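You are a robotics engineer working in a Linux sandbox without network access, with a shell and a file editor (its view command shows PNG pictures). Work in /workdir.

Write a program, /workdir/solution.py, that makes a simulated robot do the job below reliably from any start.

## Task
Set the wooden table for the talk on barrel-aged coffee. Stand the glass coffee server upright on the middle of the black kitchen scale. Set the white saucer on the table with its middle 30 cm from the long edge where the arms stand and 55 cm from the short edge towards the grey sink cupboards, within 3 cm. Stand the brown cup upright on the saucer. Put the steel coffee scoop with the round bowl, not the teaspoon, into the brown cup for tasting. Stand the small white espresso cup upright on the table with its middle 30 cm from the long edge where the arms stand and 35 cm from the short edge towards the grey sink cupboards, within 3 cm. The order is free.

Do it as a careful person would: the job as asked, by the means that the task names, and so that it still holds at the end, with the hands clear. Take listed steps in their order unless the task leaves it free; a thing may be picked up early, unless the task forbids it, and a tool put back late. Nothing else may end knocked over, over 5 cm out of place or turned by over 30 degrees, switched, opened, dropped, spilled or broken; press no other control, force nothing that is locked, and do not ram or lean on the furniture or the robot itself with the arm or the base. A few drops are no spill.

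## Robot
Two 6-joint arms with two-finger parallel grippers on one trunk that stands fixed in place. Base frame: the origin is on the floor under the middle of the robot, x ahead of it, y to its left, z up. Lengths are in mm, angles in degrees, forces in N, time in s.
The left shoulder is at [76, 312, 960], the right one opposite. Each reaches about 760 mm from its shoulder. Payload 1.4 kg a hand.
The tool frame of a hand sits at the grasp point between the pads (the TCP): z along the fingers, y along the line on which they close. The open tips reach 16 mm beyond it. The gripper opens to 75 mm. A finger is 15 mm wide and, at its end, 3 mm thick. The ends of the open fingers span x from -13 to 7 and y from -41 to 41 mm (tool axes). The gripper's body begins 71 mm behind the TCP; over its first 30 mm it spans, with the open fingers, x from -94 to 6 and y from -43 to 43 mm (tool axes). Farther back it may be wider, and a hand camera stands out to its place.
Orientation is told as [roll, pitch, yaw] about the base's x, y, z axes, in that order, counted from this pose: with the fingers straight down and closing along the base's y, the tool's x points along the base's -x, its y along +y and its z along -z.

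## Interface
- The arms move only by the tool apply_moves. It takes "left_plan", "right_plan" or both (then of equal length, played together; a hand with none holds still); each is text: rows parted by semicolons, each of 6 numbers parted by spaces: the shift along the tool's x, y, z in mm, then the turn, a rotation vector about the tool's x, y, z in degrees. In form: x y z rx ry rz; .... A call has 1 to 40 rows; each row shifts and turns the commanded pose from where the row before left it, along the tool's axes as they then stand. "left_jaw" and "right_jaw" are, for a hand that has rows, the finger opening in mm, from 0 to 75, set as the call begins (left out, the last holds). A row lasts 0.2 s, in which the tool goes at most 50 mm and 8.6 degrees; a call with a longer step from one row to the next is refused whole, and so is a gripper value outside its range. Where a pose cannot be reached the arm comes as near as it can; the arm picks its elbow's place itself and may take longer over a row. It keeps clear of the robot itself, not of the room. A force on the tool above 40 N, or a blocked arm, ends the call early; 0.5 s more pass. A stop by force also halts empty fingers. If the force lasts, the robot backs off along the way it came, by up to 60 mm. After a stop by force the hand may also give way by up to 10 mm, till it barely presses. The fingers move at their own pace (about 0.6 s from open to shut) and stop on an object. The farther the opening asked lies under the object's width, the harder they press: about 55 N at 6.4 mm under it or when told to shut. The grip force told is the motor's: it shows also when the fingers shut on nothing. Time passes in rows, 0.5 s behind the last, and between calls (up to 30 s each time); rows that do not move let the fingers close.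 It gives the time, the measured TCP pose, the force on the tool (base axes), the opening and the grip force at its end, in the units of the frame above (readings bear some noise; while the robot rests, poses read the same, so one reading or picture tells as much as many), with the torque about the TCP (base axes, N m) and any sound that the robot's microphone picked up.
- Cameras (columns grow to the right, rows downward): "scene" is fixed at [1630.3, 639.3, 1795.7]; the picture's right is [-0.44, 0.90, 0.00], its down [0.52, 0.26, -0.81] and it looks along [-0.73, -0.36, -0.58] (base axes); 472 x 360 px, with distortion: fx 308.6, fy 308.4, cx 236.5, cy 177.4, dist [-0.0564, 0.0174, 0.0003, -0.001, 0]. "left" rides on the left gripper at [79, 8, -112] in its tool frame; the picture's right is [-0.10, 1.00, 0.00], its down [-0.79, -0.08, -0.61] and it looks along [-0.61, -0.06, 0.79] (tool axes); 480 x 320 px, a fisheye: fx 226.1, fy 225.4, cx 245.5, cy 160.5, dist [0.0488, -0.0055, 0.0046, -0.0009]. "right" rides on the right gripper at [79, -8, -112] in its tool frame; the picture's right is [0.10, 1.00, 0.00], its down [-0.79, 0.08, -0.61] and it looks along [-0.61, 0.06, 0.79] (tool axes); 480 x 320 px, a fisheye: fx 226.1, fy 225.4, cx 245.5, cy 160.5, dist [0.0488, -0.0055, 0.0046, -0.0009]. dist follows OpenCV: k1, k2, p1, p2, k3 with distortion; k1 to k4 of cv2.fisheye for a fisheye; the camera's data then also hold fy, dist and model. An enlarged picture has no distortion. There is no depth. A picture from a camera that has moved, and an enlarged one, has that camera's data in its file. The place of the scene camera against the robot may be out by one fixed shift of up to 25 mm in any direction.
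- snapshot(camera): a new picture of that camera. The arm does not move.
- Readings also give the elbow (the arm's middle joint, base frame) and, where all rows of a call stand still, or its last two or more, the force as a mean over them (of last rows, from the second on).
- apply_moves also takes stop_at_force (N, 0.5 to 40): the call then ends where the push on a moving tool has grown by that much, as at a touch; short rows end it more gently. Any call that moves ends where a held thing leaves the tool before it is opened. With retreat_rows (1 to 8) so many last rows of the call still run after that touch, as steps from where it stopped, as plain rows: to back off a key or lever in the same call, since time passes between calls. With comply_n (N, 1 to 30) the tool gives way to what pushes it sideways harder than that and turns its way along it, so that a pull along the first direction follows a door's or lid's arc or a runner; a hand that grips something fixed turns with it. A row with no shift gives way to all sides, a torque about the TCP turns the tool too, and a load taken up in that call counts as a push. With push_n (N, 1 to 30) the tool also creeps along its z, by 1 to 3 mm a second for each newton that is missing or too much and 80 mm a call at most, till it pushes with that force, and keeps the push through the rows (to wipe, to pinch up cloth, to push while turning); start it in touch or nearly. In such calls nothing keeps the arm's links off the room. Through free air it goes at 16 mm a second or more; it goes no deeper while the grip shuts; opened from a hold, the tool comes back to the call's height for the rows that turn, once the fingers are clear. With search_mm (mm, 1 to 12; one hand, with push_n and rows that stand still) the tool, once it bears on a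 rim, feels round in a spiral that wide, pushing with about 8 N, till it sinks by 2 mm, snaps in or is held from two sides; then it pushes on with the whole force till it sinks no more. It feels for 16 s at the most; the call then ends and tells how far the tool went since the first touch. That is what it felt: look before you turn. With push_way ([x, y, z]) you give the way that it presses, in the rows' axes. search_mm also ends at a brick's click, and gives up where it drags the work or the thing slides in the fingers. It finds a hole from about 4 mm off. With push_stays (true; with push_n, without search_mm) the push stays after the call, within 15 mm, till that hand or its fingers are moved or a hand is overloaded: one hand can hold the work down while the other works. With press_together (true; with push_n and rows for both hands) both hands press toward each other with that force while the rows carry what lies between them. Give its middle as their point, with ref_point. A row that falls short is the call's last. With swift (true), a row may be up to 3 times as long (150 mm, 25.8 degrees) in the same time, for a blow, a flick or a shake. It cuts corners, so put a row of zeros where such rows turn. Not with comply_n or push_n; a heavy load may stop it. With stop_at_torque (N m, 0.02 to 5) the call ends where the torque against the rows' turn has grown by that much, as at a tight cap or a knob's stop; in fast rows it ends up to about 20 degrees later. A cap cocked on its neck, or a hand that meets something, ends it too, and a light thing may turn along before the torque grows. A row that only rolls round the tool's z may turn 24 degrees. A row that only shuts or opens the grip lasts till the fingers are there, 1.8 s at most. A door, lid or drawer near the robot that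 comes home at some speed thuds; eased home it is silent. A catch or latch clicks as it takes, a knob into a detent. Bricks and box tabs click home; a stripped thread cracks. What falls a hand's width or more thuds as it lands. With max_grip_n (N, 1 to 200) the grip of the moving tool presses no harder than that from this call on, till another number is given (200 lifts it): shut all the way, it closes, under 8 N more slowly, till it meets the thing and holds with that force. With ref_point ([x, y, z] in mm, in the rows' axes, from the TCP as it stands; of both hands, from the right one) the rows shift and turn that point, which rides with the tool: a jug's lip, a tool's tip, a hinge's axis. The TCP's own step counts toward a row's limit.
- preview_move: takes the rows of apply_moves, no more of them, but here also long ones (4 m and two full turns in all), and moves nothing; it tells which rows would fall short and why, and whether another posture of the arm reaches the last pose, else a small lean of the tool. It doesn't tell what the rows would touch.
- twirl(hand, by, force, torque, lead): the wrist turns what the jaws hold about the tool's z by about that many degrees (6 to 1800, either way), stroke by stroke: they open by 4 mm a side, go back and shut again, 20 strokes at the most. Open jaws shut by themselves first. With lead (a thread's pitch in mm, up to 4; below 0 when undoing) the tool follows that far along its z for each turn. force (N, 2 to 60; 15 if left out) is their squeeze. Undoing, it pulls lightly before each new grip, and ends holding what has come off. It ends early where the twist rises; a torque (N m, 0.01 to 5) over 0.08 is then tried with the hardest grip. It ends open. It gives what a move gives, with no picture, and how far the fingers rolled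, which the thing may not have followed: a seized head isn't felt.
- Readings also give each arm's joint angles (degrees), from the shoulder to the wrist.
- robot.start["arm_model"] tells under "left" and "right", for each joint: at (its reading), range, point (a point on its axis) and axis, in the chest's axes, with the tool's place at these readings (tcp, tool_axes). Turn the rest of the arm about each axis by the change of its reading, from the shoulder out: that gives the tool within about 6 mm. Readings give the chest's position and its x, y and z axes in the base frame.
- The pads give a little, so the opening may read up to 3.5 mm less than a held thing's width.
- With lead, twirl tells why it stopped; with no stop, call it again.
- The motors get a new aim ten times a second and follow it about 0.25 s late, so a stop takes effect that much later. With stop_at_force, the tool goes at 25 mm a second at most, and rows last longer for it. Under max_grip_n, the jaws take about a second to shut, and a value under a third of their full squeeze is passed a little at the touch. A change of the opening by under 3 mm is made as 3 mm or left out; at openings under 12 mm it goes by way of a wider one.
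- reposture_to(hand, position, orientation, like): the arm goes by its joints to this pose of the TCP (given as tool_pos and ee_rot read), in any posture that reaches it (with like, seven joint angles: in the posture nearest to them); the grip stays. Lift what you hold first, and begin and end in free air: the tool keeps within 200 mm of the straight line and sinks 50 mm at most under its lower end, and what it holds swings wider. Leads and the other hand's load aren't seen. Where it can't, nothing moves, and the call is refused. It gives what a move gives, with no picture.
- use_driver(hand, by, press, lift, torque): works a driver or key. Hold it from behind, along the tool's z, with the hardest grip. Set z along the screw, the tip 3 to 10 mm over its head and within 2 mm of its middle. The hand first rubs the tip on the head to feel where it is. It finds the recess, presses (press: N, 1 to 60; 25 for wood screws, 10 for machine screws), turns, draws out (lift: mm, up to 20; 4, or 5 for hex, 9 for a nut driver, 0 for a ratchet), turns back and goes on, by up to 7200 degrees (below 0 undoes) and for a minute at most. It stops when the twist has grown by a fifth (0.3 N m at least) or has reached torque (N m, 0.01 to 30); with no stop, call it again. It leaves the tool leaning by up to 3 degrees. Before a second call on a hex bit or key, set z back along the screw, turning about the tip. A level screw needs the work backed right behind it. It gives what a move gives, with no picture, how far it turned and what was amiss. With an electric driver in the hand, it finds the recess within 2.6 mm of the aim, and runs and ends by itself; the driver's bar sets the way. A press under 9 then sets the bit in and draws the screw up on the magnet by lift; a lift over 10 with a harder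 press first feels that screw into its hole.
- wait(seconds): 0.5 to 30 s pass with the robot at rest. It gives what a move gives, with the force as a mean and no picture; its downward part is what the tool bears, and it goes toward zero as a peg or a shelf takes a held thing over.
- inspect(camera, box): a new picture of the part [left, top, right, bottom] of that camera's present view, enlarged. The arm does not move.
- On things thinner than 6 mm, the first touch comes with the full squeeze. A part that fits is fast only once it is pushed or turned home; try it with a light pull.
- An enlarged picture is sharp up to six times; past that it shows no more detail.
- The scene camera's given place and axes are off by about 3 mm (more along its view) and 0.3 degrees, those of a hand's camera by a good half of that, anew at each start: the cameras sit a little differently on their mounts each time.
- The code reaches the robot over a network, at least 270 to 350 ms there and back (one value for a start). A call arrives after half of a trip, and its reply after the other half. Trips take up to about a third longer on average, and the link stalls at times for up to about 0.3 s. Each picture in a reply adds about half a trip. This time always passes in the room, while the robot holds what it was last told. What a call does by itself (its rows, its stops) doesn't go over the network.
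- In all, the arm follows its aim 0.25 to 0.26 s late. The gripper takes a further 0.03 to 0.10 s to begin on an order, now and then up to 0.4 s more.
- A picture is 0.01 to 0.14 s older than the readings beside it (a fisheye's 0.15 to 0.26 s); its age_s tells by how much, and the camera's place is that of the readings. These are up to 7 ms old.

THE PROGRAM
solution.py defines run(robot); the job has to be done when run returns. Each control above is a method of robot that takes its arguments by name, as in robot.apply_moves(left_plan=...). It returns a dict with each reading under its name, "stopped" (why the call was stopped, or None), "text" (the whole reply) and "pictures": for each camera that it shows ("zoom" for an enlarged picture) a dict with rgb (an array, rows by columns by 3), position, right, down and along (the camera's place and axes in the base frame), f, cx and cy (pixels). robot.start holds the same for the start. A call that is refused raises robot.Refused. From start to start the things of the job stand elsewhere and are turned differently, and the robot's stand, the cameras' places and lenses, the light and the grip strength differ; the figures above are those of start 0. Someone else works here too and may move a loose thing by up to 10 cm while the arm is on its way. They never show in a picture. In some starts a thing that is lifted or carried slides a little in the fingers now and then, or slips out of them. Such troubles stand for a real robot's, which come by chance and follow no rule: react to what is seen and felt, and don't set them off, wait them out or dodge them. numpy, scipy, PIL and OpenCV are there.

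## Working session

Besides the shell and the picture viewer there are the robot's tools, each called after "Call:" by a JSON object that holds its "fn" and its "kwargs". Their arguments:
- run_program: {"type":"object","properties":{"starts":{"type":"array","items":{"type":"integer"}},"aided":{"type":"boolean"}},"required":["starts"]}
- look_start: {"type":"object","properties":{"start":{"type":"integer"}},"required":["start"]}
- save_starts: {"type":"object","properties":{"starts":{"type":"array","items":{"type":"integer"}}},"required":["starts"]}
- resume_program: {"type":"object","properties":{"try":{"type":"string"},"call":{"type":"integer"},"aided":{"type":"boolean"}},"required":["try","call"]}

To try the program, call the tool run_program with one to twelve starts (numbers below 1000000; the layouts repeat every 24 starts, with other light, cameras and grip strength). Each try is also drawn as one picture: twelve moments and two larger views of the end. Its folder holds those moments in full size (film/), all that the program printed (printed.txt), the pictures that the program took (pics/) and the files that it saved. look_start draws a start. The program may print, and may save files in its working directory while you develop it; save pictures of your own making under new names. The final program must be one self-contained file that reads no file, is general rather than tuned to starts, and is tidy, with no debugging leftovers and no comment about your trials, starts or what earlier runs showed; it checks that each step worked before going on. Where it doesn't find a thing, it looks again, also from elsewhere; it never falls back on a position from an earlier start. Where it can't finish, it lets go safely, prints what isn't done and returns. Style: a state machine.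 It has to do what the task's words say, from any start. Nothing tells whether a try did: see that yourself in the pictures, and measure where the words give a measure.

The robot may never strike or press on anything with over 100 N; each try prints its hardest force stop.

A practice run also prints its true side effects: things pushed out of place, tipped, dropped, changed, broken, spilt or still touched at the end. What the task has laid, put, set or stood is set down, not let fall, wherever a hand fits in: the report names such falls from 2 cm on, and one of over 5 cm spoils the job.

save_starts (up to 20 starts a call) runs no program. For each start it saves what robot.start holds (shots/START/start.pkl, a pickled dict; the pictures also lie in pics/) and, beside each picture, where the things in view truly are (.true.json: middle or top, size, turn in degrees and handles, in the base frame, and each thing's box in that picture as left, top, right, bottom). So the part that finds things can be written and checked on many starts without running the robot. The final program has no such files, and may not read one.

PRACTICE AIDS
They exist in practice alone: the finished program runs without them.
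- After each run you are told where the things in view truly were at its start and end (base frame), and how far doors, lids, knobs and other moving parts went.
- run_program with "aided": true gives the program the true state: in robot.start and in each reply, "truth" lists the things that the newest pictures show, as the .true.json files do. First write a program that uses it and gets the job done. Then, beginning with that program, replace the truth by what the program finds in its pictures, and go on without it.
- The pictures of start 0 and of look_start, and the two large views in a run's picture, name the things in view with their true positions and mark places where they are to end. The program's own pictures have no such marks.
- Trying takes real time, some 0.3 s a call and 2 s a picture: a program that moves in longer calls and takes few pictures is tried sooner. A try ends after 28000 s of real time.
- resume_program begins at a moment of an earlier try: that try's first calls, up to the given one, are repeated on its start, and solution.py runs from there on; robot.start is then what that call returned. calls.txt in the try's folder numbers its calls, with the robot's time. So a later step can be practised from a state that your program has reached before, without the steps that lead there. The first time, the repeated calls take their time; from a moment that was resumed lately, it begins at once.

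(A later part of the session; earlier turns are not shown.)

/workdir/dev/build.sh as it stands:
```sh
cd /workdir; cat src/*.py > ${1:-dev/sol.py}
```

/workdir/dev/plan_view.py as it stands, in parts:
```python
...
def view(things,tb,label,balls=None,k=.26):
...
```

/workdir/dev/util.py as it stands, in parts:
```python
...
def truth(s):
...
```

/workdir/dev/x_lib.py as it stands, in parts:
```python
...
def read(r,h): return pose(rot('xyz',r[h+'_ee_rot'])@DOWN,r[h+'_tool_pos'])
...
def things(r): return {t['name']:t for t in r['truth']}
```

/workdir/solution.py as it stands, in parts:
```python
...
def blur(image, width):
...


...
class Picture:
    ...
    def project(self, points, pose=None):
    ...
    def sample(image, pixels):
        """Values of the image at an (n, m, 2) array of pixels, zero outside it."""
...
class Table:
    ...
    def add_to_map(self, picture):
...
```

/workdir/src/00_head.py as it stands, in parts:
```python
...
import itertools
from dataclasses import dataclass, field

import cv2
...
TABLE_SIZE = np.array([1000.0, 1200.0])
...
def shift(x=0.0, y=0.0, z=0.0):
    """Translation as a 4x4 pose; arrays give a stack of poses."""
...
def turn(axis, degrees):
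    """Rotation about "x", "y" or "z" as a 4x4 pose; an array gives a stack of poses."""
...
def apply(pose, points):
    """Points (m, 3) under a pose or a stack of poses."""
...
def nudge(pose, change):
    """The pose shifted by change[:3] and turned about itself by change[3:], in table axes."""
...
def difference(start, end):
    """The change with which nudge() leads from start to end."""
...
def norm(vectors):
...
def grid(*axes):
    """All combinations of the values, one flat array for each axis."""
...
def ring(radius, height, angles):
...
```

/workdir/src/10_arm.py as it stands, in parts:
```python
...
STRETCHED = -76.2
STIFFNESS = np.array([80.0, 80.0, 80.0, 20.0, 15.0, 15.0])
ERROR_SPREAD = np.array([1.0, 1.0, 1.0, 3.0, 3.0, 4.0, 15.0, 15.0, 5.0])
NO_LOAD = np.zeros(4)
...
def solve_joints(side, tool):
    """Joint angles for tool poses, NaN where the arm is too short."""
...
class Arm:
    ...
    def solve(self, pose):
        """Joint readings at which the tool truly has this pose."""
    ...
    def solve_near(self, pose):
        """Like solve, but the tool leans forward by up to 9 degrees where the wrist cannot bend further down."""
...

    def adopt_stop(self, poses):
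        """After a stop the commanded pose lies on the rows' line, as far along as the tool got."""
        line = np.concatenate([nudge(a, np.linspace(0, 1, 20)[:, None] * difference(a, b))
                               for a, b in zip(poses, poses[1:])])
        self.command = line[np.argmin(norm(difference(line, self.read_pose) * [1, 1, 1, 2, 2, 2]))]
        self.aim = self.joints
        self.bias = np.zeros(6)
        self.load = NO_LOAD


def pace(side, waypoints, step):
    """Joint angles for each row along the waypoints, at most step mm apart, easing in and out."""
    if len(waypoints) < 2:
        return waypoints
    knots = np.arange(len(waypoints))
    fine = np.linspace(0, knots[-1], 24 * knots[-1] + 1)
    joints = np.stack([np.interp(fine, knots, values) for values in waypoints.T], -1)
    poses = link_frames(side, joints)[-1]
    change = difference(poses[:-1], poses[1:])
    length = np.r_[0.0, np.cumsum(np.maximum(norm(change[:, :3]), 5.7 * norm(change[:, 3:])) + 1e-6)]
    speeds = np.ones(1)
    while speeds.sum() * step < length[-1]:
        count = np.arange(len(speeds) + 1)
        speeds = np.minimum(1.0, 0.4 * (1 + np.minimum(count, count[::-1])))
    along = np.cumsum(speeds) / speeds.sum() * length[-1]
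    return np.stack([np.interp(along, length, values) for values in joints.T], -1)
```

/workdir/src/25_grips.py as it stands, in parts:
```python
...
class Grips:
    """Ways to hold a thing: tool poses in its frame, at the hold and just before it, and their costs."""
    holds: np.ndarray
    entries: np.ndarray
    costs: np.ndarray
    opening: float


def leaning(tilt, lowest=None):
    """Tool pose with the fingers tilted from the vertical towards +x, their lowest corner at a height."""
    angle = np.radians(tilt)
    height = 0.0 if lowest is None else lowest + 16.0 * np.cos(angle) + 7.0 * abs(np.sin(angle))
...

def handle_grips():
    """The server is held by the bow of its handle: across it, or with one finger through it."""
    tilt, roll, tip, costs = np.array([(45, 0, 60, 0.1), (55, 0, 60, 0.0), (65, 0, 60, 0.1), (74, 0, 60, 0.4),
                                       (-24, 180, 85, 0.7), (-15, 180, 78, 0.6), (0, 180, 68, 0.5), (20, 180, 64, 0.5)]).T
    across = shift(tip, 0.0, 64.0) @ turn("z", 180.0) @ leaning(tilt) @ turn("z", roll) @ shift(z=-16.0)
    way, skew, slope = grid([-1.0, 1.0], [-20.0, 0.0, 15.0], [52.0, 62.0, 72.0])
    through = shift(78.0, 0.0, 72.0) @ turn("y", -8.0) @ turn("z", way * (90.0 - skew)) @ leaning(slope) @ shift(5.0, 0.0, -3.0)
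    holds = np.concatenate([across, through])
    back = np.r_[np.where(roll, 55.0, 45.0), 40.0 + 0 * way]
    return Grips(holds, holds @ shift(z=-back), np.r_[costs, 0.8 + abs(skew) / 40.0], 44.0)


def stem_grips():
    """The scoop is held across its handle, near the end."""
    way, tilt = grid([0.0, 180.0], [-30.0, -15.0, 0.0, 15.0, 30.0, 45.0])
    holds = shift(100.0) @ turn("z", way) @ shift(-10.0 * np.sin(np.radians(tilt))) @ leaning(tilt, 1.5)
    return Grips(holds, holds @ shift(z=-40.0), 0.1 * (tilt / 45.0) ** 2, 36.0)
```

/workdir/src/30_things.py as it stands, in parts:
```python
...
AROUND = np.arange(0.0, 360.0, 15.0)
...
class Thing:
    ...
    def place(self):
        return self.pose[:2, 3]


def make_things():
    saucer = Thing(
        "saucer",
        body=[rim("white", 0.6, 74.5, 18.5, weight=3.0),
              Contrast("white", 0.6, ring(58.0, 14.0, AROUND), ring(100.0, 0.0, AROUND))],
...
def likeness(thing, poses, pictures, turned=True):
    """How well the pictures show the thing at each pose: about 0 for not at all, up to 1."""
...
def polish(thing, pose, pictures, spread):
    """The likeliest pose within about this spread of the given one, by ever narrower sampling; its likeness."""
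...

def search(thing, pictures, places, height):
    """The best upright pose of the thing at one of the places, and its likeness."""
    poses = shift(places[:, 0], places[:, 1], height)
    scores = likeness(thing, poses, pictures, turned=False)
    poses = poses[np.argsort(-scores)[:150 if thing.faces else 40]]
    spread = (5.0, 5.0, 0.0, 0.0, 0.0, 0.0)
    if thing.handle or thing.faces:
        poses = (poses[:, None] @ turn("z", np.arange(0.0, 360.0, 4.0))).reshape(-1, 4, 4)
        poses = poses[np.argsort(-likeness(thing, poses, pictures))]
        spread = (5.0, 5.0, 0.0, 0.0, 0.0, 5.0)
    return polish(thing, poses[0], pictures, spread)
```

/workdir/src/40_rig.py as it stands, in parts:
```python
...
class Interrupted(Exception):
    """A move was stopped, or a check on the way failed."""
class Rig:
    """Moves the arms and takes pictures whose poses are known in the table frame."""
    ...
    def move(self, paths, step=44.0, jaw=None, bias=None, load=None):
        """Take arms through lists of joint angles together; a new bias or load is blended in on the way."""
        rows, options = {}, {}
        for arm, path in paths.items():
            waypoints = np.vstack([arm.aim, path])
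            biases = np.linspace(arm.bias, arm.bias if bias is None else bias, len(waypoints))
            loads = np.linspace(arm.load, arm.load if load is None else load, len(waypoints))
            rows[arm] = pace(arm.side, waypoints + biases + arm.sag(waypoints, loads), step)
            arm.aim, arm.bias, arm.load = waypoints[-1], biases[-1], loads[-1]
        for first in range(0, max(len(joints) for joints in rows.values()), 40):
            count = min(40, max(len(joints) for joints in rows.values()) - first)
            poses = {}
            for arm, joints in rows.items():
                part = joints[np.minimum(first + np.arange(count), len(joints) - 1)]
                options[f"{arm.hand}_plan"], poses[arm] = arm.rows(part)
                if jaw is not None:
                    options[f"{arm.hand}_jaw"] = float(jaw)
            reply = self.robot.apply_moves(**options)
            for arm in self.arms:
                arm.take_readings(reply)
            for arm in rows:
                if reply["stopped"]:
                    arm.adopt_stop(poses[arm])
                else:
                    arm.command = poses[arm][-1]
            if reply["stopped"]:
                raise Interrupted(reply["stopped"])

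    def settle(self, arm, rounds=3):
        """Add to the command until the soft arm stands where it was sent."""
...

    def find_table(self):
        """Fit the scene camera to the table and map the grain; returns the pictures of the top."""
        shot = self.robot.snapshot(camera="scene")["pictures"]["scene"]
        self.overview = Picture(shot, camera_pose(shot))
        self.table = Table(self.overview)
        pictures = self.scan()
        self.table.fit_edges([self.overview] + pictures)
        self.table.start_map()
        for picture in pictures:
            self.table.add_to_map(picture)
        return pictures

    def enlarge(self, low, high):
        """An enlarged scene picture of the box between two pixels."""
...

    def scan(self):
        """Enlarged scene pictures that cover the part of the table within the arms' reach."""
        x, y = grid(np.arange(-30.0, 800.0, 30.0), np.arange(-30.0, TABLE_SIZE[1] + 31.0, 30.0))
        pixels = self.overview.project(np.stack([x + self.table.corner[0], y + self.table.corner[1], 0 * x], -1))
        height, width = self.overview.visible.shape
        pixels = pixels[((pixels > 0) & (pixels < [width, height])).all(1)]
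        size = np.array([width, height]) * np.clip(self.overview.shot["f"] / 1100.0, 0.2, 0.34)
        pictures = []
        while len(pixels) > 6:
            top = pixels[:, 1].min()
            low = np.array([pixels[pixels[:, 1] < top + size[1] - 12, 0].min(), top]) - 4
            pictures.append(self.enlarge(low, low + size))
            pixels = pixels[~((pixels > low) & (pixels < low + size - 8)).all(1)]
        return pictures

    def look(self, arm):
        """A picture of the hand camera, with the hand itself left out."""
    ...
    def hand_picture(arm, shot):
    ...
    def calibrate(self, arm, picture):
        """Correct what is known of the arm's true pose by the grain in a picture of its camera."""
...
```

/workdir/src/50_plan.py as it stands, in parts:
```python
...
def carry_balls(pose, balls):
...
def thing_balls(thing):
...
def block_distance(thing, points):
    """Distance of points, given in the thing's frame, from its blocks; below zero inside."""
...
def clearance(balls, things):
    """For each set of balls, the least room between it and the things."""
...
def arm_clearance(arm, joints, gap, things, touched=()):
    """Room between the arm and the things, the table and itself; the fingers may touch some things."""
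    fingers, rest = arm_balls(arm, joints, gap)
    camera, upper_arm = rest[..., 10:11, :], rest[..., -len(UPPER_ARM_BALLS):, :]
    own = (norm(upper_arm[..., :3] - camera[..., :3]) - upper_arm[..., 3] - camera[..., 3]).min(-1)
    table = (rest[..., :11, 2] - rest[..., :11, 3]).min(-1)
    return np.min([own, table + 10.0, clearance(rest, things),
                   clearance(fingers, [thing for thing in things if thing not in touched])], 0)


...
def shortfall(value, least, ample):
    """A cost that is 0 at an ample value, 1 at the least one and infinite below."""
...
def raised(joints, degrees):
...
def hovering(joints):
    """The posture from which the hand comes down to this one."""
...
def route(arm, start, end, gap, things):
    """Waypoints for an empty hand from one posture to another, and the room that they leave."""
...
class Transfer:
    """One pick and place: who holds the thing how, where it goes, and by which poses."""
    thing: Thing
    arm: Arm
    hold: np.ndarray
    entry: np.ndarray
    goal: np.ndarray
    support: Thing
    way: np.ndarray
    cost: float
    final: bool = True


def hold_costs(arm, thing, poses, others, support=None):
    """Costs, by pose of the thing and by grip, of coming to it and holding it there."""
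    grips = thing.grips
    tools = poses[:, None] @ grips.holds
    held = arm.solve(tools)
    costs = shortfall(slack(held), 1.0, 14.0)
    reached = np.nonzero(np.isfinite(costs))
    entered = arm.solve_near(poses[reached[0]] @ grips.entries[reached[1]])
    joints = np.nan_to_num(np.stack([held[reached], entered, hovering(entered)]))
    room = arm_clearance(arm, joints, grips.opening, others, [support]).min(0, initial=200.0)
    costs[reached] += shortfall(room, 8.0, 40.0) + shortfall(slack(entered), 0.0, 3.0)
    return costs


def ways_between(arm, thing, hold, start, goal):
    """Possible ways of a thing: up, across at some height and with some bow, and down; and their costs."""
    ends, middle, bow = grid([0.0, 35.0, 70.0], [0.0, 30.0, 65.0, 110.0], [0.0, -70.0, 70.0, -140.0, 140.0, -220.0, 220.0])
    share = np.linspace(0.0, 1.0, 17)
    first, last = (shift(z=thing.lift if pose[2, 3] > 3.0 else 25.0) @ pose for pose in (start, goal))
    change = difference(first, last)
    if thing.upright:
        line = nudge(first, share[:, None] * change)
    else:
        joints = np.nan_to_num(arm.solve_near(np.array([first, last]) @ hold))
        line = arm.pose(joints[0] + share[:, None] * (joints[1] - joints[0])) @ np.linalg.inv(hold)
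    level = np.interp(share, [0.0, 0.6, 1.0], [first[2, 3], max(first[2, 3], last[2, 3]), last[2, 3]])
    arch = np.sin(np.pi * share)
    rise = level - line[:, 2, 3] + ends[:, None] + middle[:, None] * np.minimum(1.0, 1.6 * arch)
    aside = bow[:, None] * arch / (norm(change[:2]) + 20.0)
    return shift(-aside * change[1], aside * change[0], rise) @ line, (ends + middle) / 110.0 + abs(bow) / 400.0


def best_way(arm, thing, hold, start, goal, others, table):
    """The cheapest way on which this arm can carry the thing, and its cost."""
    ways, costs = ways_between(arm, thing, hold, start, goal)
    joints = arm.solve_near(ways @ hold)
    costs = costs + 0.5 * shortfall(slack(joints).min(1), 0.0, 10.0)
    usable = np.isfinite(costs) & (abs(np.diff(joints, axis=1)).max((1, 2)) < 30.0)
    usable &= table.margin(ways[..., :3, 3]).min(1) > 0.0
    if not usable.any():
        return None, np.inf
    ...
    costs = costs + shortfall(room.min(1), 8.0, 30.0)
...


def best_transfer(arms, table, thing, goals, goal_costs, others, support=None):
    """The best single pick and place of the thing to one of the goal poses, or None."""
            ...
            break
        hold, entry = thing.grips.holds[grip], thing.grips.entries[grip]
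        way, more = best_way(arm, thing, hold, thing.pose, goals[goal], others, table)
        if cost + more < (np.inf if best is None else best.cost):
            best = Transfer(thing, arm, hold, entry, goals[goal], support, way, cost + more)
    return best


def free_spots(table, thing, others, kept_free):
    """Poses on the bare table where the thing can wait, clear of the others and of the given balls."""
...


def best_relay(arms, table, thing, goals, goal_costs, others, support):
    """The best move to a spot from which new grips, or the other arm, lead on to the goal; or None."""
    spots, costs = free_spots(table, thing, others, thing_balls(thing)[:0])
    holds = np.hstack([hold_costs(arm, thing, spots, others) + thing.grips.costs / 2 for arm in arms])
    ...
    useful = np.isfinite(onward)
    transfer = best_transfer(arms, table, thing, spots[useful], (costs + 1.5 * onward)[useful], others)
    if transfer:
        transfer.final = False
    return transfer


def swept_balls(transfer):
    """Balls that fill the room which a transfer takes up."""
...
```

```bash
cd /workdir && python3 - <<'E'
p='src/10_arm.py';s=open(p).read()
s=s.replace("STIFFNESS = np.array([80.0, 80.0, 80.0, 20.0, 15.0, 15.0])","STIFFNESS = np.array([80.0, 100.0, 90.0, 10.0, 10.0, 10.0])")
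a=s.index('    def adopt_stop(');b=s.index('def pace(')
s=s[:a]+'''    def adopt_stop(self, poses, reason):
        """After a stop the commanded pose is the measured one, or lies on the rows' line as far as the tool got."""
        line = np.concatenate([nudge(a, np.linspace(0, 1, 20)[:, None] * difference(a, b))
                               for a, b in zip(poses, poses[1:])])
        nearest = line[np.argmin(norm(difference(line, self.read_pose) * [1, 1, 1, 2, 2, 2]))]
        self.command = self.read_pose if "measured" in reason else nearest
        self.aim, self.load = self.joints, NO_LOAD
        self.bias = np.nan_to_num(solve_joints(self.side, self.command) - self.joints)


'''+s[b:]
open(p,'w').write(s)

p='src/25_grips.py';s=open(p).read()
s=s.replace('''    """Ways to hold a thing: tool poses in its frame, at the hold and just before it, and their costs."""
    holds: np.ndarray
    entries: np.ndarray
    costs: np.ndarray
    opening: float
''','''    """Ways to hold a thing: tool poses in its frame, at the hold and just before it, and their costs.

    The first `sliding` of them are too weak to lift it, and only slide it over the table.
    """
    holds: np.ndarray
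    entries: np.ndarray
    costs: np.ndarray
    opening: float
    sliding: int = 0
''')
a=s.index('def handle_grips(');b=s.index('def stem_grips(')
s=s[:a]+'''def handle_grips():
    """The server is lifted with one finger through its handle; a pinch across the handle can turn it."""
    tilt, roll, x, z = np.array([(55, 0, 62, 64), (40, 0, 68, 62), (0, 180, 76, 75), (-15, 180, 79, 78),
                                 (-26, 180, 81, 82), (-34, 180, 82, 90)]).T
    across = shift(x, 0.0, z) @ turn("z", 180.0) @ leaning(tilt) @ turn("z", roll) @ shift(z=-16.0)
    way, skew, slope = grid([-1.0, 1.0], [30.0, 22.0, 14.0, 5.0], [70.0, 67.0])
    tip = shift(np.minimum(14.0, 10.0 + 0.3 * skew), 0.0, -17.0) @ leaning(slope) @ shift(-7.0, 0.0, -16.0)
    through = shift(79.0, 0.0, 72.0) @ turn("y", -8.0) @ turn("z", way * (90.0 + skew)) @ tip
    holds = np.concatenate([across, through])
    costs = np.r_[1.0 + 0.0 * tilt, ((skew - 20.0) / 18.0) ** 2 + (70.0 - slope) / 6.0]
    return Grips(holds, holds @ shift(z=-48.0), costs, 26.0, sliding=len(across))


'''+s[b:]
open(p,'w').write(s)

p='src/30_things.py';s=open(p).read()
s=s.replace('''def search(thing, pictures, places, height):
    """The best upright pose of the thing at one of the places, and its likeness."""
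    poses = shift(places[:, 0], places[:, 1], height)
''','''def search(thing, pictures, places):
    """The best upright pose of the thing near one of the places (x, y, z), and its likeness."""
    poses = shift(*places.T)
''')
open(p,'w').write(s)

p='src/40_rig.py';s=open(p).read()
s=s.replace("arm.adopt_stop(poses[arm])",'arm.adopt_stop(poses[arm], reply["stopped"])')
s=s.replace('''    def find_table(self):
        """Fit the scene camera to the table and map the grain; returns the pictures of the top."""''','''    def glide(self, arm, pose, step, **options):
        """Take the tool along a straight line from where it was last sent to this pose."""
        start = arm.pose(arm.aim)
        line = nudge(start, np.linspace(0.2, 1.0, 5)[:, None] * difference(start, pose))
        self.move({arm: arm.solve_near(line)}, step, **options)

    def jaws(self, arm, opening):
        """Open or shut the fingers and give them time to get there."""
        self.move({arm: [arm.aim]}, jaw=opening)
        self.move({arm: [arm.aim]})

    def find_table(self):
        """Fit the scene camera to the table and map the grain."""''')
s=s.replace('''            self.table.add_to_map(picture)
        return pictures
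''','''            self.table.add_to_map(picture)
''')
s=s.replace('''    def scan(self):
        """Enlarged scene pictures that cover the part of the table within the arms' reach."""
        x, y = grid(np.arange(-30.0, 800.0, 30.0), np.arange(-30.0, TABLE_SIZE[1] + 31.0, 30.0))
        pixels = self.overview.project(np.stack([x + self.table.corner[0], y + self.table.corner[1], 0 * x], -1))
''','''    def close_up(self, place):
        """An enlarged scene picture of what stands at this place."""
        pixels = self.overview.project(np.stack(grid([-110.0, 110.0], [-110.0, 110.0], [0.0, 130.0]), -1) + [*place, 0.0])
        return self.enlarge(pixels.min(0), pixels.max(0))

    def scan(self, depth=800.0):
        """Enlarged scene pictures that cover the table up to this far from the arms' edge."""
        x, y = grid(np.arange(-30.0, depth, 30.0), np.arange(-30.0, TABLE_SIZE[1] + 31.0, 30.0))
        pixels = self.overview.project(np.stack([x + self.table.corner[0], y + self.table.corner[1], 0 * x], -1))
''')
s=s.replace('''            waypoints = np.vstack([arm.aim, path])
''','''            waypoints = np.vstack([arm.aim, path])
            if np.isnan(waypoints).any():
                raise Interrupted("a pose on the way is out of reach")
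''')
open(p,'w').write(s)

p='src/50_plan.py';s=open(p).read()
s=s.replace('''    table = (rest[..., :11, 2] - rest[..., :11, 3]).min(-1)
    return np.min([own, table + 10.0, clearance''','''    table = np.where((rest[..., :11, 2] - rest[..., :11, 3]).min(-1) < 0.0, 0.0, 200.0)
    return np.min([own, table, clearance''')
s=s.replace('''    arm: Arm
    hold: np.ndarray
    entry: np.ndarray
    goal: np.ndarray
    support: Thing
    way: np.ndarray
    cost: float
    final: bool = True
''','''    arm: Arm
    grip: int
    goal: np.ndarray
    support: Thing
    way: np.ndarray
    cost: float

    @property
    def hold(self):
        return self.thing.grips.holds[self.grip]

    @property
    def entry(self):
        return self.thing.grips.entries[self.grip]

    @property
    def slides(self):
        return self.grip < self.thing.grips.sliding
''')
s=s.replace('''    reached = np.nonzero(np.isfinite(costs))
''','''    costs[poses[:, 2, 3] > 3.0, :grips.sliding] = np.inf
    reached = np.nonzero(np.isfinite(costs))
''')
s=s.replace('''def ways_between(arm, thing, hold, start, goal):
    """Possible ways of a thing: up, across at some height and with some bow, and down; and their costs."""
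    ends, middle, bow = grid([0.0, 35.0, 70.0], [0.0, 30.0, 65.0, 110.0], [0.0, -70.0, 70.0, -140.0, 140.0, -220.0, 220.0])
    share = np.linspace(0.0, 1.0, 17)
    first, last = (shift(z=thing.lift if pose[2, 3] > 3.0 else 25.0) @ pose for pose in (start, goal))
''','''def ways_between(arm, thing, grip, start, goal):
    """Possible ways of a thing: up, across at some height and with some bow, and down; and their costs."""
    hold, lifts = thing.grips.holds[grip], float(grip >= thing.grips.sliding)
    ends, middle, bow = grid([0.0, 35.0, 70.0], [0.0, 30.0, 65.0, 110.0], [0.0, -70.0, 70.0, -140.0, 140.0, -220.0, 220.0])
    share = np.linspace(0.0, 1.0, 17)
    first, last = (shift(z=lifts * (thing.lift if pose[2, 3] > 3.0 else 25.0)) @ pose for pose in (start, goal))
''')
s=s.replace("-aside * change[1], aside * change[0], rise)","-aside * change[1], aside * change[0], lifts * rise)")
s=s.replace('''def best_way(arm, thing, hold, start, goal, others, table):''','''def best_way(arm, thing, grip, start, goal, others, table):''')
s=s.replace('''    ways, costs = ways_between(arm, thing, hold, start, goal)
    joints = arm.solve_near(ways @ hold)''','''    ways, costs = ways_between(arm, thing, grip, start, goal)
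    joints = arm.solve_near(ways @ thing.grips.holds[grip])''')
s=s.replace('''        hold, entry = thing.grips.holds[grip], thing.grips.entries[grip]
        way, more = best_way(arm, thing, hold, thing.pose''','''        way, more = best_way(arm, thing, grip, thing.pose''')
s=s.replace("Transfer(thing, arm, hold, entry, goals[goal]","Transfer(thing, arm, grip, goals[goal]")
s=s.replace("def free_spots(table, thing, others, kept_free):","def free_spots(table, thing, others, kept_free=()):")
s=s.replace("free_spots(table, thing, others, thing_balls(thing)[:0])","free_spots(table, thing, others)")
s=s.replace('''    transfer = best_transfer(arms, table, thing, spots[useful], (costs + 1.5 * onward)[useful], others)
    if transfer:
        transfer.final = False
    return transfer
''','''    return best_transfer(arms, table, thing, spots[useful], (costs + 1.5 * onward)[useful], others)
''')
open(p,'w').write(s.rstrip('\n')+'\n\n\n')
p='src/00_head.py';s=open(p).read()
s=s.replace("from dataclasses import dataclass, field\n","from dataclasses import dataclass, field, replace\nfrom enum import Enum\n")
open(p,'w').write(s)
E
cat > src/60_job.py <<'E'
# ---------------------------------------------------------------- the job

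SAUCER_SPOT = (300.0, 550.0)
ESPRESSO_SPOT = (300.0, 350.0)
REACH_DEPTH = 640.0
CLEARLY_SEEN, BARELY_SEEN = 0.6, 0.42
HELD_GAP = (1.0, 17.0)
MOST_TRANSFERS = 30

PARKED = np.array([75.0, -30.0, 30.0, 50.0, 0.0, 0.0])
ALOFT = np.array([0.0, -8.0, -4.0, 78.0, 0.0, 0.0])
LOOKOUTS = np.array([(-10.0, -8.0, -4.0, 78.0, 0.0, 0.0), (-25.0, 10.0, -22.0, 84.0, 35.0, 90.0),
                     (-40.0, 25.0, -40.0, 84.0, 20.0, 40.0), (-5.0, 20.0, -35.0, 84.0, -30.0, -100.0)])


def mirrored(arm, joints):
    """A posture that is given for the left arm, for this arm."""
    return joints * [arm.side, 1.0, 1.0, 1.0, arm.side, arm.side]


def aloft(joints):
    """The high posture that is swung the same way as these joints."""
    return np.r_[joints[0], ALOFT[1:]]


def standing_at(point):
    """Upright poses at a point, turned every way, and their costs."""
    goals = shift(*point) @ turn("z", np.arange(0.0, 360.0, 7.5))
    return goals, np.zeros(len(goals))


def leaning_in(cup):
    """Poses of the scoop with its bowl low in the cup and its handle over the rim, and their costs."""
    around, roll = grid(AROUND, [-75.0, -50.0, -25.0, 0.0, 25.0, 50.0, 75.0])
    pitch = 32.0 - 14.0 * np.cos(np.radians(roll))
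    bowl = shift(*cup.pose[:3, 3]) @ turn("z", around) @ shift(-10.0, 0.0, 33.0)
    return bowl @ turn("y", -pitch) @ turn("x", roll) @ turn("y", -9.4) @ shift(z=-12.0), (roll / 75.0) ** 2


def clutter_in(cup, picture):
    """How much fine detail shows in the cup's mouth; little while it is empty."""
    mouth = np.vstack([ring(radius, 58.0, np.arange(0.0, 360.0, 4.0)) for radius in np.arange(4.0, 39.0, 2.0)])
    millimetre = picture.shot["f"] / norm(cup.pose[:3, 3] - picture.pose[:3, 3])
    light = picture.channels["light"]
    detail = abs(blur(light, 0.8 * millimetre) - blur(light, 2.5 * millimetre))
    return np.quantile(picture.sample(detail, picture.project(apply(cup.pose, mouth)[None])), 0.85)


class State(Enum):
    """Each state is run by the method of Job that has its value for a name."""
    UNFOLD = "unfold"
    LOOK_AROUND = "look_around"
    SURVEY = "survey"
    CHOOSE = "choose"
    APPROACH = "approach"
    GRASP = "grasp"
    LIFT = "lift"
    CARRY = "carry"
    SET_DOWN = "set_down"
    LET_GO = "let_go"
    WITHDRAW = "withdraw"
    RECOVER = "recover"
    REPORT = "report"
    DONE = "done"


class Job:
    """The state machine; each state's method returns the next state."""

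    def __init__(self, robot):
        self.rig = Rig(robot)
        self.things = make_things()
        self.scale, self.saucer, self.cup, self.server, self.espresso, self.scoop = self.things
        self.tries = dict.fromkeys(self.things, 0)
        self.transfer = None
        self.hold = None
        self.hand_views = []
        self.looked_around = 0
        self.false_alarms = 0
        self.troubles = 0

    def run(self):
        state = State.UNFOLD
        while state is not State.DONE:
            try:
                state = getattr(self, state.value)()
            except (Interrupted, self.rig.robot.Refused) as trouble:
                print(f"{state.value}: {trouble}")
                self.troubles += 1
                state = State.RECOVER if self.troubles < 20 else State.REPORT

    # ------------------------------------------------ what is where

    def known(self, *without):
        return [thing for thing in self.things if thing.pose is not None and thing not in without]

    def places_for(self, thing, reach):
        """Points where the thing could stand within reach of its last place: on the table or on a seat."""
        x, y = grid(np.arange(15.0, REACH_DEPTH, 6.0), np.arange(15.0, TABLE_SIZE[1] - 10.0, 6.0))
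        places = np.stack([x, y, 0 * x], -1) + [*self.rig.table.corner, 0.0]
        if np.isfinite(reach):
            places = places[norm(places[:, :2] - thing.place) < reach]
        for other in self.known(*self.things[self.things.index(thing):]):
            free = block_distance(other, apply(np.linalg.inv(other.pose), places)) > 10.0
            if other.seat:
                seated = norm(places - other.seat_point)[:] < np.hypot(other.seat[1], other.seat[2])
                places[seated, 2] = other.seat_point[2]
                free |= seated
            places = places[free]
        return places

    def find(self, thing, pictures, reaches):
        """The thing's pose and likeness: where it last was, or else ever farther away."""
        pose, score = None, 0.0
        if thing.pose is not None:
            turns = 5.0 if thing.handle or thing.faces else 0.0
            pose, score = polish(thing, thing.pose, pictures, (5.0, 5.0, 0.0, 0.0, 0.0, turns))
        for reach in reaches if thing.pose is not None else (np.inf,):
            if score < CLEARLY_SEEN + 0.15:
                found = search(thing, pictures, self.places_for(thing, reach))
                pose, score = found if found[1] > score + 0.05 else (pose, score)
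        return pose, score

    def note_support(self, thing):
        seats = [other for other in self.known(thing) if other.seat
                 and norm(thing.pose[:3, 3] - other.seat_point) < other.seat[1] + 10.0]
        thing.rests_on = seats[-1] if seats and thing.pose[2, 3] > 3.0 else None

    def notice_moves(self, pictures, *without):
        """Take note of the things that plainly stand elsewhere now, and return them."""
        moved = []
        for thing in self.known(*without):
            if thing.rests_on is not self.cup:
                pose, score = self.find(thing, pictures, (130.0,))
                if score > CLEARLY_SEEN and norm(pose[:2, 3] - thing.place) > 14.0:
                    print(f"the {thing.name} has been moved")
                    thing.pose = pose
                    self.note_support(thing)
                    moved.append(thing)
        return moved

    def target(self, thing):
        """What the thing belongs on, and the point where it belongs."""
        if thing in (self.saucer, self.espresso):
            return None, np.r_[self.rig.table.point(*(SAUCER_SPOT if thing is self.saucer else ESPRESSO_SPOT)), 0.0]
        support = {self.server: self.scale, self.cup: self.saucer, self.scoop: self.cup}[thing]
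        return support, None if support.pose is None or support is self.cup else support.seat_point

    def in_place(self, thing):
        """Whether the thing is where it belongs; after several tries, or under a load, a little less exactly."""
        support, point = self.target(thing)
        if thing.pose is None or thing.rests_on is not support:
            return False
        if thing is self.scoop:
            return True
        settled = self.tries[thing] > 3 or any(other.rests_on is thing for other in self.things)
        return norm(thing.place - point[:2]) < (12.0 if support else 15.0) * (1.6 if settled else 1.0)

    def open_tasks(self):
        return [thing for thing in self.things[1:] if not self.in_place(thing)]

    def ready_for(self, thing):
        support, _ = self.target(thing)
        while support not in (None, self.scale) and self.in_place(support):
            support, _ = self.target(support)
        return thing.pose is not None and (support is None or support is self.scale and support.pose is not None)

    # ------------------------------------------------ planning

    def goals_for(self, thing, others):
        """The thing's goal poses that are clear of the others, their costs, and what it rests on there."""
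        support, point = self.target(thing)
        goals, costs = leaning_in(support) if thing is self.scoop else standing_at(point)
        beside = [other for other in others if support is None or other not in (support, support.rests_on)]
        costs = costs + shortfall(clearance(carry_balls(goals, thing_balls(thing)), beside), 10.0, 40.0)
        return goals[np.isfinite(costs)], costs[np.isfinite(costs)], support

    def plan(self, planner, thing, *without):
        others = self.known(thing, *without)
        goals, costs, support = self.goals_for(thing, others)
        return planner(self.rig.arms, self.rig.table, thing, goals, costs, others, support) if len(goals) else None

    def plan_clearing(self, thing, blocker):
        """Move the blocker aside, if that opens a way for the thing."""
        then = self.plan(best_transfer, thing, blocker) or self.plan(best_relay, thing, blocker)
        if then is None:
            return None
        others = self.known(blocker)
        spots = free_spots(self.rig.table, blocker, others, swept_balls(then))
        first = best_transfer(self.rig.arms, self.rig.table, blocker, *spots, others)
        return first and replace(first, cost=first.cost + then.cost)

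    def next_transfer(self, things):
        """The best move for one of these things: straight to its goal, by way of a stop, or clearing its way."""
        blockers = [thing for thing in self.open_tasks() if thing.pose is not None]
        stages = ((self.plan(best_transfer, thing) for thing in things),
                  (self.plan(best_relay, thing) for thing in things),
                  (self.plan_clearing(thing, other) for thing in things for other in blockers if other is not thing))
        for stage in stages:
            transfers = [transfer for transfer in stage if transfer]
            if transfers:
                return min(transfers, key=lambda transfer: transfer.cost)
        return None

    def reroute(self):
        """Plan anew for the thing in the hand: on to its goal, or else down to a free spot."""
        old, thing = self.transfer, self.transfer.thing
        others, pose = self.known(thing), old.arm.pose() @ np.linalg.inv(old.hold)
        only = replace(thing.grips, costs=np.where(np.arange(len(thing.grips.costs)) == old.grip, 0.0, np.inf))
        below = replace(thing, grips=only, pose=shift(z=-min(pose[2, 3], 25.0)) @ pose)
        choices = [(*free_spots(self.rig.table, below, others), None)]
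        if old.support and self.ready_for(thing):
            choices.insert(0, self.goals_for(thing, others))
        for goals, costs, support in choices:
            new = best_transfer([old.arm], self.rig.table, below, goals, costs, others, support)
            if new:
                self.transfer = replace(new, thing=thing)
                return
        raise Interrupted(f"no free way is left for the {thing.name}")

    # ------------------------------------------------ moving

    def travel(self, arm, posture, opening):
        """Take an empty hand to a posture, by way of a high one."""
        high = aloft(posture if abs(posture[0]) < abs(arm.aim[0]) else arm.aim)
        legs = [route(arm, start, end, opening, self.known())[0] for start, end in ((arm.aim, high), (high, posture))]
        self.rig.move({arm: np.vstack(legs)}, jaw=opening, bias=np.zeros(6), load=NO_LOAD)

    def check_hold(self):
        if not HELD_GAP[0] < self.transfer.arm.gap < HELD_GAP[1]:
            raise Interrupted(f"the {self.transfer.thing.name} is not in the fingers")

    def glance(self):
        """Pictures of the table from the scene camera and from the working hand."""
        return self.rig.scan(REACH_DEPTH) + [self.rig.look(self.transfer.arm)]

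    # ------------------------------------------------ the states

    def unfold(self):
        """Raise both hands, park them beside the table, and measure the table."""
        paths = {}
        for arm in self.rig.arms:
            pose = arm.pose()
            rise = arm.solve(shift(z=np.linspace(0.0, max(0.0, 125.0 - pose[2, 3]), 4)[1:]) @ pose)
            paths[arm] = np.vstack([rise, raised(rise[-1], 20.0), mirrored(arm, PARKED)])
        self.rig.move(paths)
        self.rig.find_table()
        return State.LOOK_AROUND

    def look_around(self):
        """Look down on the table with each hand, which also finds the arms' true poses."""
        self.hand_views = []
        for arm in self.rig.arms:
            views = []
            for lookout in LOOKOUTS + [12.0 * np.sin(2.0 * self.looked_around), 0.0, 0.0, 0.0, 0.0, 0.0]:
                self.rig.move({arm: [mirrored(arm, lookout)]}, jaw=75.0)
                views.append(self.rig.look(arm))
                self.rig.calibrate(arm, views[-1])
            self.hand_views += [self.rig.hand_picture(arm, view.shot) for view in views if arm.sightings]
            self.rig.move({arm: [aloft(mirrored(arm, ALOFT + 20.0)), mirrored(arm, PARKED)]})
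        self.looked_around += 1
        return State.SURVEY

    def survey(self):
        """With the hands parked, find where everything stands now."""
        pictures = self.rig.scan(REACH_DEPTH) + self.hand_views
        for thing in self.things:
            if thing is self.scoop and self.cup.pose is not None and thing.rests_on is self.cup:
                if clutter_in(self.cup, self.rig.close_up(self.cup.place)) > 0.035:
                    continue
                thing.pose = None
            pose, score = self.find(thing, pictures, (130.0, np.inf))
            thing.pose, thing.rests_on = pose if score > BARELY_SEEN else None, None
            if thing.pose is not None:
                self.note_support(thing)
        fresh, self.hand_views = bool(self.hand_views), []
        if len(self.known()) < len(self.things) and not fresh and self.looked_around < 8:
            return State.LOOK_AROUND
        return State.CHOOSE

    def choose(self):
        """Pick the next move; the scoop comes last, so that its cup is not disturbed afterwards."""
        if not self.open_tasks() or sum(self.tries.values()) >= MOST_TRANSFERS:
            return State.REPORT
        ready = [thing for thing in self.open_tasks() if self.ready_for(thing)]
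        self.transfer = (self.next_transfer([thing for thing in ready if thing is not self.scoop])
                         or self.next_transfer([thing for thing in ready if thing is self.scoop]))
        if self.transfer is None:
            self.tries[self.scale] += 1
            return State.LOOK_AROUND if self.tries[self.scale] < 3 else State.REPORT
        self.tries[self.transfer.thing] += 1
        return State.APPROACH

    def approach(self):
        """Bring the open hand before the thing, making sure at each stop that it is still there."""
        transfer, thing, arm = self.transfer, self.transfer.thing, self.transfer.arm
        self.travel(arm, hovering(arm.solve_near(thing.pose @ transfer.entry)), thing.grips.opening)
        if self.notice_moves(self.glance()):
            return State.WITHDRAW
        self.rig.move({arm: [arm.solve_near(thing.pose @ transfer.entry)]}, step=25.0)
        self.rig.settle(arm, 2)
        pose, score = polish(thing, thing.pose, [self.rig.look(arm)], (4.0, 4.0, 2.0, 0.0, 0.0, 3.0 * bool(thing.handle)))
        if score < BARELY_SEEN:
            print(f"the {thing.name} is not before the hand")
            thing.grips.costs[transfer.grip] += 1.0
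            return State.WITHDRAW
        self.seen = pose
        return State.GRASP

    def grasp(self):
        transfer, arm = self.transfer, self.transfer.arm
        if transfer.thing is self.server:
            self.rig.glide(arm, self.seen @ transfer.entry, 12.0)
            self.rig.settle(arm, 1)
        self.rig.glide(arm, self.seen @ transfer.hold, 12.0)
        self.rig.settle(arm, 2)
        self.rig.jaws(arm, 0.0)
        self.hold = transfer.hold
        self.check_hold()
        return State.LIFT

    def lift(self):
        transfer, thing, arm = self.transfer, self.transfer.thing, self.transfer.arm
        if not transfer.slides:
            centre = np.linalg.inv(self.hold) @ [0.0, 0.0, 0.4 * thing.discs[-1][1], 1.0]
            self.rig.move({arm: [arm.aim]}, load=thing.weight * centre)
            self.rig.glide(arm, transfer.way[0] @ self.hold, 10.0)
            self.rig.settle(arm, 2)
        self.check_hold()
        if self.notice_moves(self.glance(), thing):
            self.reroute()
        return State.CARRY

    def carry(self):
        transfer, thing, arm = self.transfer, self.transfer.thing, self.transfer.arm
        self.rig.move({arm: arm.solve_near(transfer.way @ self.hold)}, step=20.0)
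        self.rig.settle(arm)
        self.check_hold()
        if self.notice_moves(self.glance(), thing):
            self.reroute()
            return State.CARRY
        return State.SET_DOWN

    def set_down(self):
        transfer, arm = self.transfer, self.transfer.arm
        self.rig.glide(arm, shift(z=-1.0) @ transfer.goal @ self.hold, 8.0)
        self.rig.settle(arm, 1)
        self.rig.move({arm: [arm.aim]}, step=8.0, load=NO_LOAD)
        transfer.thing.pose, transfer.thing.rests_on = transfer.goal, transfer.support
        return State.LET_GO

    def let_go(self):
        """Open the fingers and back out the way they came in."""
        transfer, arm = self.transfer, self.transfer.arm
        self.hold = None
        self.rig.jaws(arm, transfer.thing.grips.opening)
        self.rig.glide(arm, arm.pose(arm.aim) @ np.linalg.inv(transfer.hold) @ transfer.entry, 15.0)
        self.rig.move({arm: [hovering(arm.aim)]}, step=25.0, bias=np.zeros(6), load=NO_LOAD)
        return State.WITHDRAW

    def withdraw(self):
        for arm in self.rig.arms:
            if abs(arm.aim - mirrored(arm, PARKED)).max() > 1.0:
                self.travel(arm, mirrored(arm, PARKED), max(arm.gap, 26.0))
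        self.transfer = None
        return State.SURVEY

    def recover(self):
        """After a stop or a failed check: put down what is still held, and get the hand clear."""
        if self.rig.table is None:
            return State.UNFOLD
        if self.transfer is None:
            return State.WITHDRAW
        transfer, thing, arm = self.transfer, self.transfer.thing, self.transfer.arm
        thing.grips.costs[transfer.grip] += 0.5
        if self.hold is not None and HELD_GAP[0] < arm.gap < HELD_GAP[1]:
            self.reroute()
            return State.CARRY
        return State.LET_GO

    def report(self):
        for thing in self.open_tasks():
            print(f"not done: the {thing.name} " + ("was not found" if thing.pose is None else "is not in its place"))
        return State.DONE


def run(robot):
    Job(robot).run()
E
python3 - <<'E'
p='/workdir/src/30_things.py';s=open(p).read()
s=s.replace('''        return self.pose[:2, 3]

''','''        return self.pose[:2, 3]

    @property
    def seat_point(self):
        return (self.pose @ [self.seat[0], 0.0, self.seat[2], 1.0])[:3]

''',1)
open(p,'w').write(s)
E
cat > dev/x7.py <<'E'


import pickle, time
LOG=[]
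KEY={'saucer':('saucer',0,0),'brown cup':('coffee cup',-13,180),'espresso cup':('espresso cup',-10,180),'server':('coffee server',-11.2,180),'scoop':('coffee scoop',-53.5,0),'scale':('kitchen scale pan',-18,90)}
class Spy:
    def __init__(s,r): s.r=r;s.start=r.start;s.Refused=r.Refused;s.n=0;s.truth={};s.note(r.start);s.state=''
    def note(s,rep):
        for t in rep.get('truth') or []: s.truth[t['name']]=t
    def __getattr__(s,name):
        def call(**k):
            rep=getattr(s.r,name)(**k);s.n+=1;s.note(rep);j=s.job;T=j.transfer
            e=dict(kind='pic' if name in('snapshot','inspect') else 'move',n=s.n,state=s.state,thing=T and T.thing.name,truth=dict(s.truth),clock=rep.get('clock'),
                arms={a.hand:dict(joints=a.joints,aim=a.aim,bias=a.bias,error=a.error,gap=a.gap,mount=a.mount,tool=a.pose()) for a in j.rig.arms},hand=T and T.arm.hand,hold=j.hold,plan=T and dict(hold=T.hold,goal=T.goal,grip=T.grip),
                poses={t.name:t.pose for t in j.things},table=j.rig.table and (j.rig.table.corner,j.rig.table.camera))
            if e['kind']=='pic':
                cam=list(rep['pictures'])[0];e['cam']=cam;e['shot']={k:v for k,v in rep['pictures'][cam].items() if k!='rgb'};e['tag']=s.state+' '+(e['thing'] or '')
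            else: e['text']=rep['text'];e['stopped']=rep['stopped']
            LOG.append(e);return rep
        return call
def run(robot):
    np.set_printoptions(precision=1,suppress=True,linewidth=200)
    spy=Spy(robot);job=spy.job=Job(spy);out=[]
    def wrapped(name):
        f=getattr(job,name)
        def g():
            spy.state=name;r=f();T=job.transfer
            if name=='choose' and T: out.append('%s%s/%s%d'%(T.thing.name[:3],'' if T.thing is job.scoop and T.support or norm(T.goal[:3,3]-job.target(T.thing)[1] if T.thing is not job.scoop else [9])<1 else '*',T.arm.hand[0],T.grip))
            if name=='look_around': out.append('LOOK%s'%[len(a.sightings) for a in job.rig.arms])
            if name=='recover': out.append('REC')
            return r
        return g
    for st in State:
        if st is not State.DONE: setattr(job,st.value,wrapped(st.value))
    t0=time.process_time()
    try: job.run()
    finally:
        pickle.dump(LOG,open('log.pkl','wb'));print(' '.join(out),'cpu %.0f'%(time.process_time()-t0))
E
cat > dev/mk.sh <<'E'
cd /workdir; bash dev/build.sh; cat src/*.py dev/x7.py > solution.py; python3 -c "import solution"
E
bash dev/mk.sh
```

```text
(no output)
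```

Call:
{"fn": "run_program", "kwargs": {"starts": [24,25], "aided": true}}

```text
start 24: the program ran to its end; ended at 993 s after 648 calls; force stops 1, the hardest at 40 N; side effects: none; picture: runs/011_start24/film.png
truly, at the start (base frame, mm): coffee server middle [457.0, 378.0, 960.0], turned 91.0 degrees; kitchen scale pan top [638.0, 556.0, 918.0], turned -90.0 degrees; saucer middle [687.0, 304.0, 910.0], turned -152.0 degrees; tasting table top [800.0, 325.0, 900.0], turned -90.0 degrees; coffee cup middle [384.0, 213.0, 929.0], turned -113.0 degrees; espresso cup middle [467.0, 3.0, 922.0], turned 54.0 degrees; coffee scoop middle [392.0, 571.0, 912.0], turned -85.0 degrees; server lid middle [457.0, 389.0, 1017.0], turned 91.0 degrees; kitchen scale middle [620.0, 556.0, 909.0], turned -90.0 degrees
truly, at the end (base frame, mm): coffee server middle [648.0, 542.0, 978.0], turned 117.0 degrees; kitchen scale pan top [638.0, 556.0, 918.0], turned -90.0 degrees; saucer middle [609.0, 274.0, 910.0], turned 179.0 degrees; tasting table top [800.0, 325.0, 900.0], turned -90.0 degrees; coffee cup middle [614.0, 290.0, 935.0], turned -110.0 degrees; espresso cup middle [595.0, 68.0, 922.0], turned 49.0 degrees; coffee scoop middle [392.0, 571.0, 912.0], turned -85.0 degrees
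truly, parts that move: kitchen scale tare button slides from 0 (shut) to 2 (open) mm: -0 at the start, -0 to -0 on the way, -0 at the end
approach: stopped in row 4 (left hand): the force on the tool passed its limit at 40 N (the readings are from after the stop); the commanded pose is now the measured one
the brown cup is not before the hand
the server has been moved
the server has been moved
the server has been moved
the server has been moved
the server has been moved
the server has been moved
the server has been moved
the server has been moved
the server has been moved
the server has been moved
the server has been moved
the server has been moved
the server has been moved
the server has been moved
the server has been moved
the server has been moved
the server has been moved
the server has been moved
the server has been moved
the server has been moved
the server has been moved
the server has been moved
the server has been moved
the server has been moved
the server has been moved
not done: the server is not in its place
not done: the scoop is not in its place
LOOK[4, 4] esp/l135 REC esp/l159 ser/l20 sau/l94 bro/l15 bro/l3 ser/l9 ser/l9 ser/l9 ser/l9 ser/l9 ser/l9 ser/l9 ser/l9 ser/l9 ser/l9 ser/l9 ser/l9 ser/l9 ser/l9 ser/l9 ser/l9 ser/l9 ser/l9 ser/l9 ser/l9 ser/l9 ser/l9 ser/l9 ser/l9 cpu 347

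start 25: the program ran to its end; ended at 1243 s after 753 calls; force stops 0; side effects: none; picture: runs/011_start25/film.png
truly, at the start (base frame, mm): coffee server middle [442.0, 1.0, 960.0], turned -90.0 degrees; kitchen scale pan top [630.0, 170.0, 918.0], turned -90.0 degrees; saucer middle [649.0, -47.0, 910.0], turned -43.0 degrees; tasting table top [850.0, -125.0, 900.0], turned -90.0 degrees; coffee cup middle [397.0, -186.0, 929.0], turned -96.0 degrees; espresso cup middle [432.0, -486.0, 922.0], turned -56.0 degrees; coffee scoop middle [437.0, 299.0, 912.0], turned 77.0 degrees; kitchen scale tare button middle [526.0, 115.0, 919.0], slid to -0.0 (shut 0.0, open 2.0); kitchen scale middle [612.0, 170.0, 909.0], turned -90.0 degrees; server lid middle [442.0, -10.0, 1017.0], turned -90.0 degrees
truly, at the end (base frame, mm): coffee server middle [641.0, 186.0, 978.0], turned -92.0 degrees; saucer middle [656.0, -178.0, 910.0], turned -78.0 degrees; tasting table top [850.0, -125.0, 900.0], turned -90.0 degrees; coffee cup middle [658.0, -164.0, 935.0], turned -115.0 degrees; espresso cup middle [654.0, -370.0, 922.0], turned -54.0 degrees; coffee scoop middle [639.0, -206.0, 960.0], turned -117.0 degrees
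truly, parts that move: kitchen scale tare button slides from 0 (shut) to 2 (open) mm: -0 at the start, -0 to -0 on the way, -0 at the end
the scoop is not before the hand
the brown cup is not before the hand
the espresso cup has been moved
the scoop has been moved
the espresso cup has been moved
LOOK[4, 4] esp/r45 ser/l8 sau/l93 bro/r106 sco/l1 sco/l2 bro*/r125 bro*/r149 LOOK[6, 8] sau/r13 LOOK[8, 11] bro/r136 LOOK[10, 14] sco/r11 cpu 389
```

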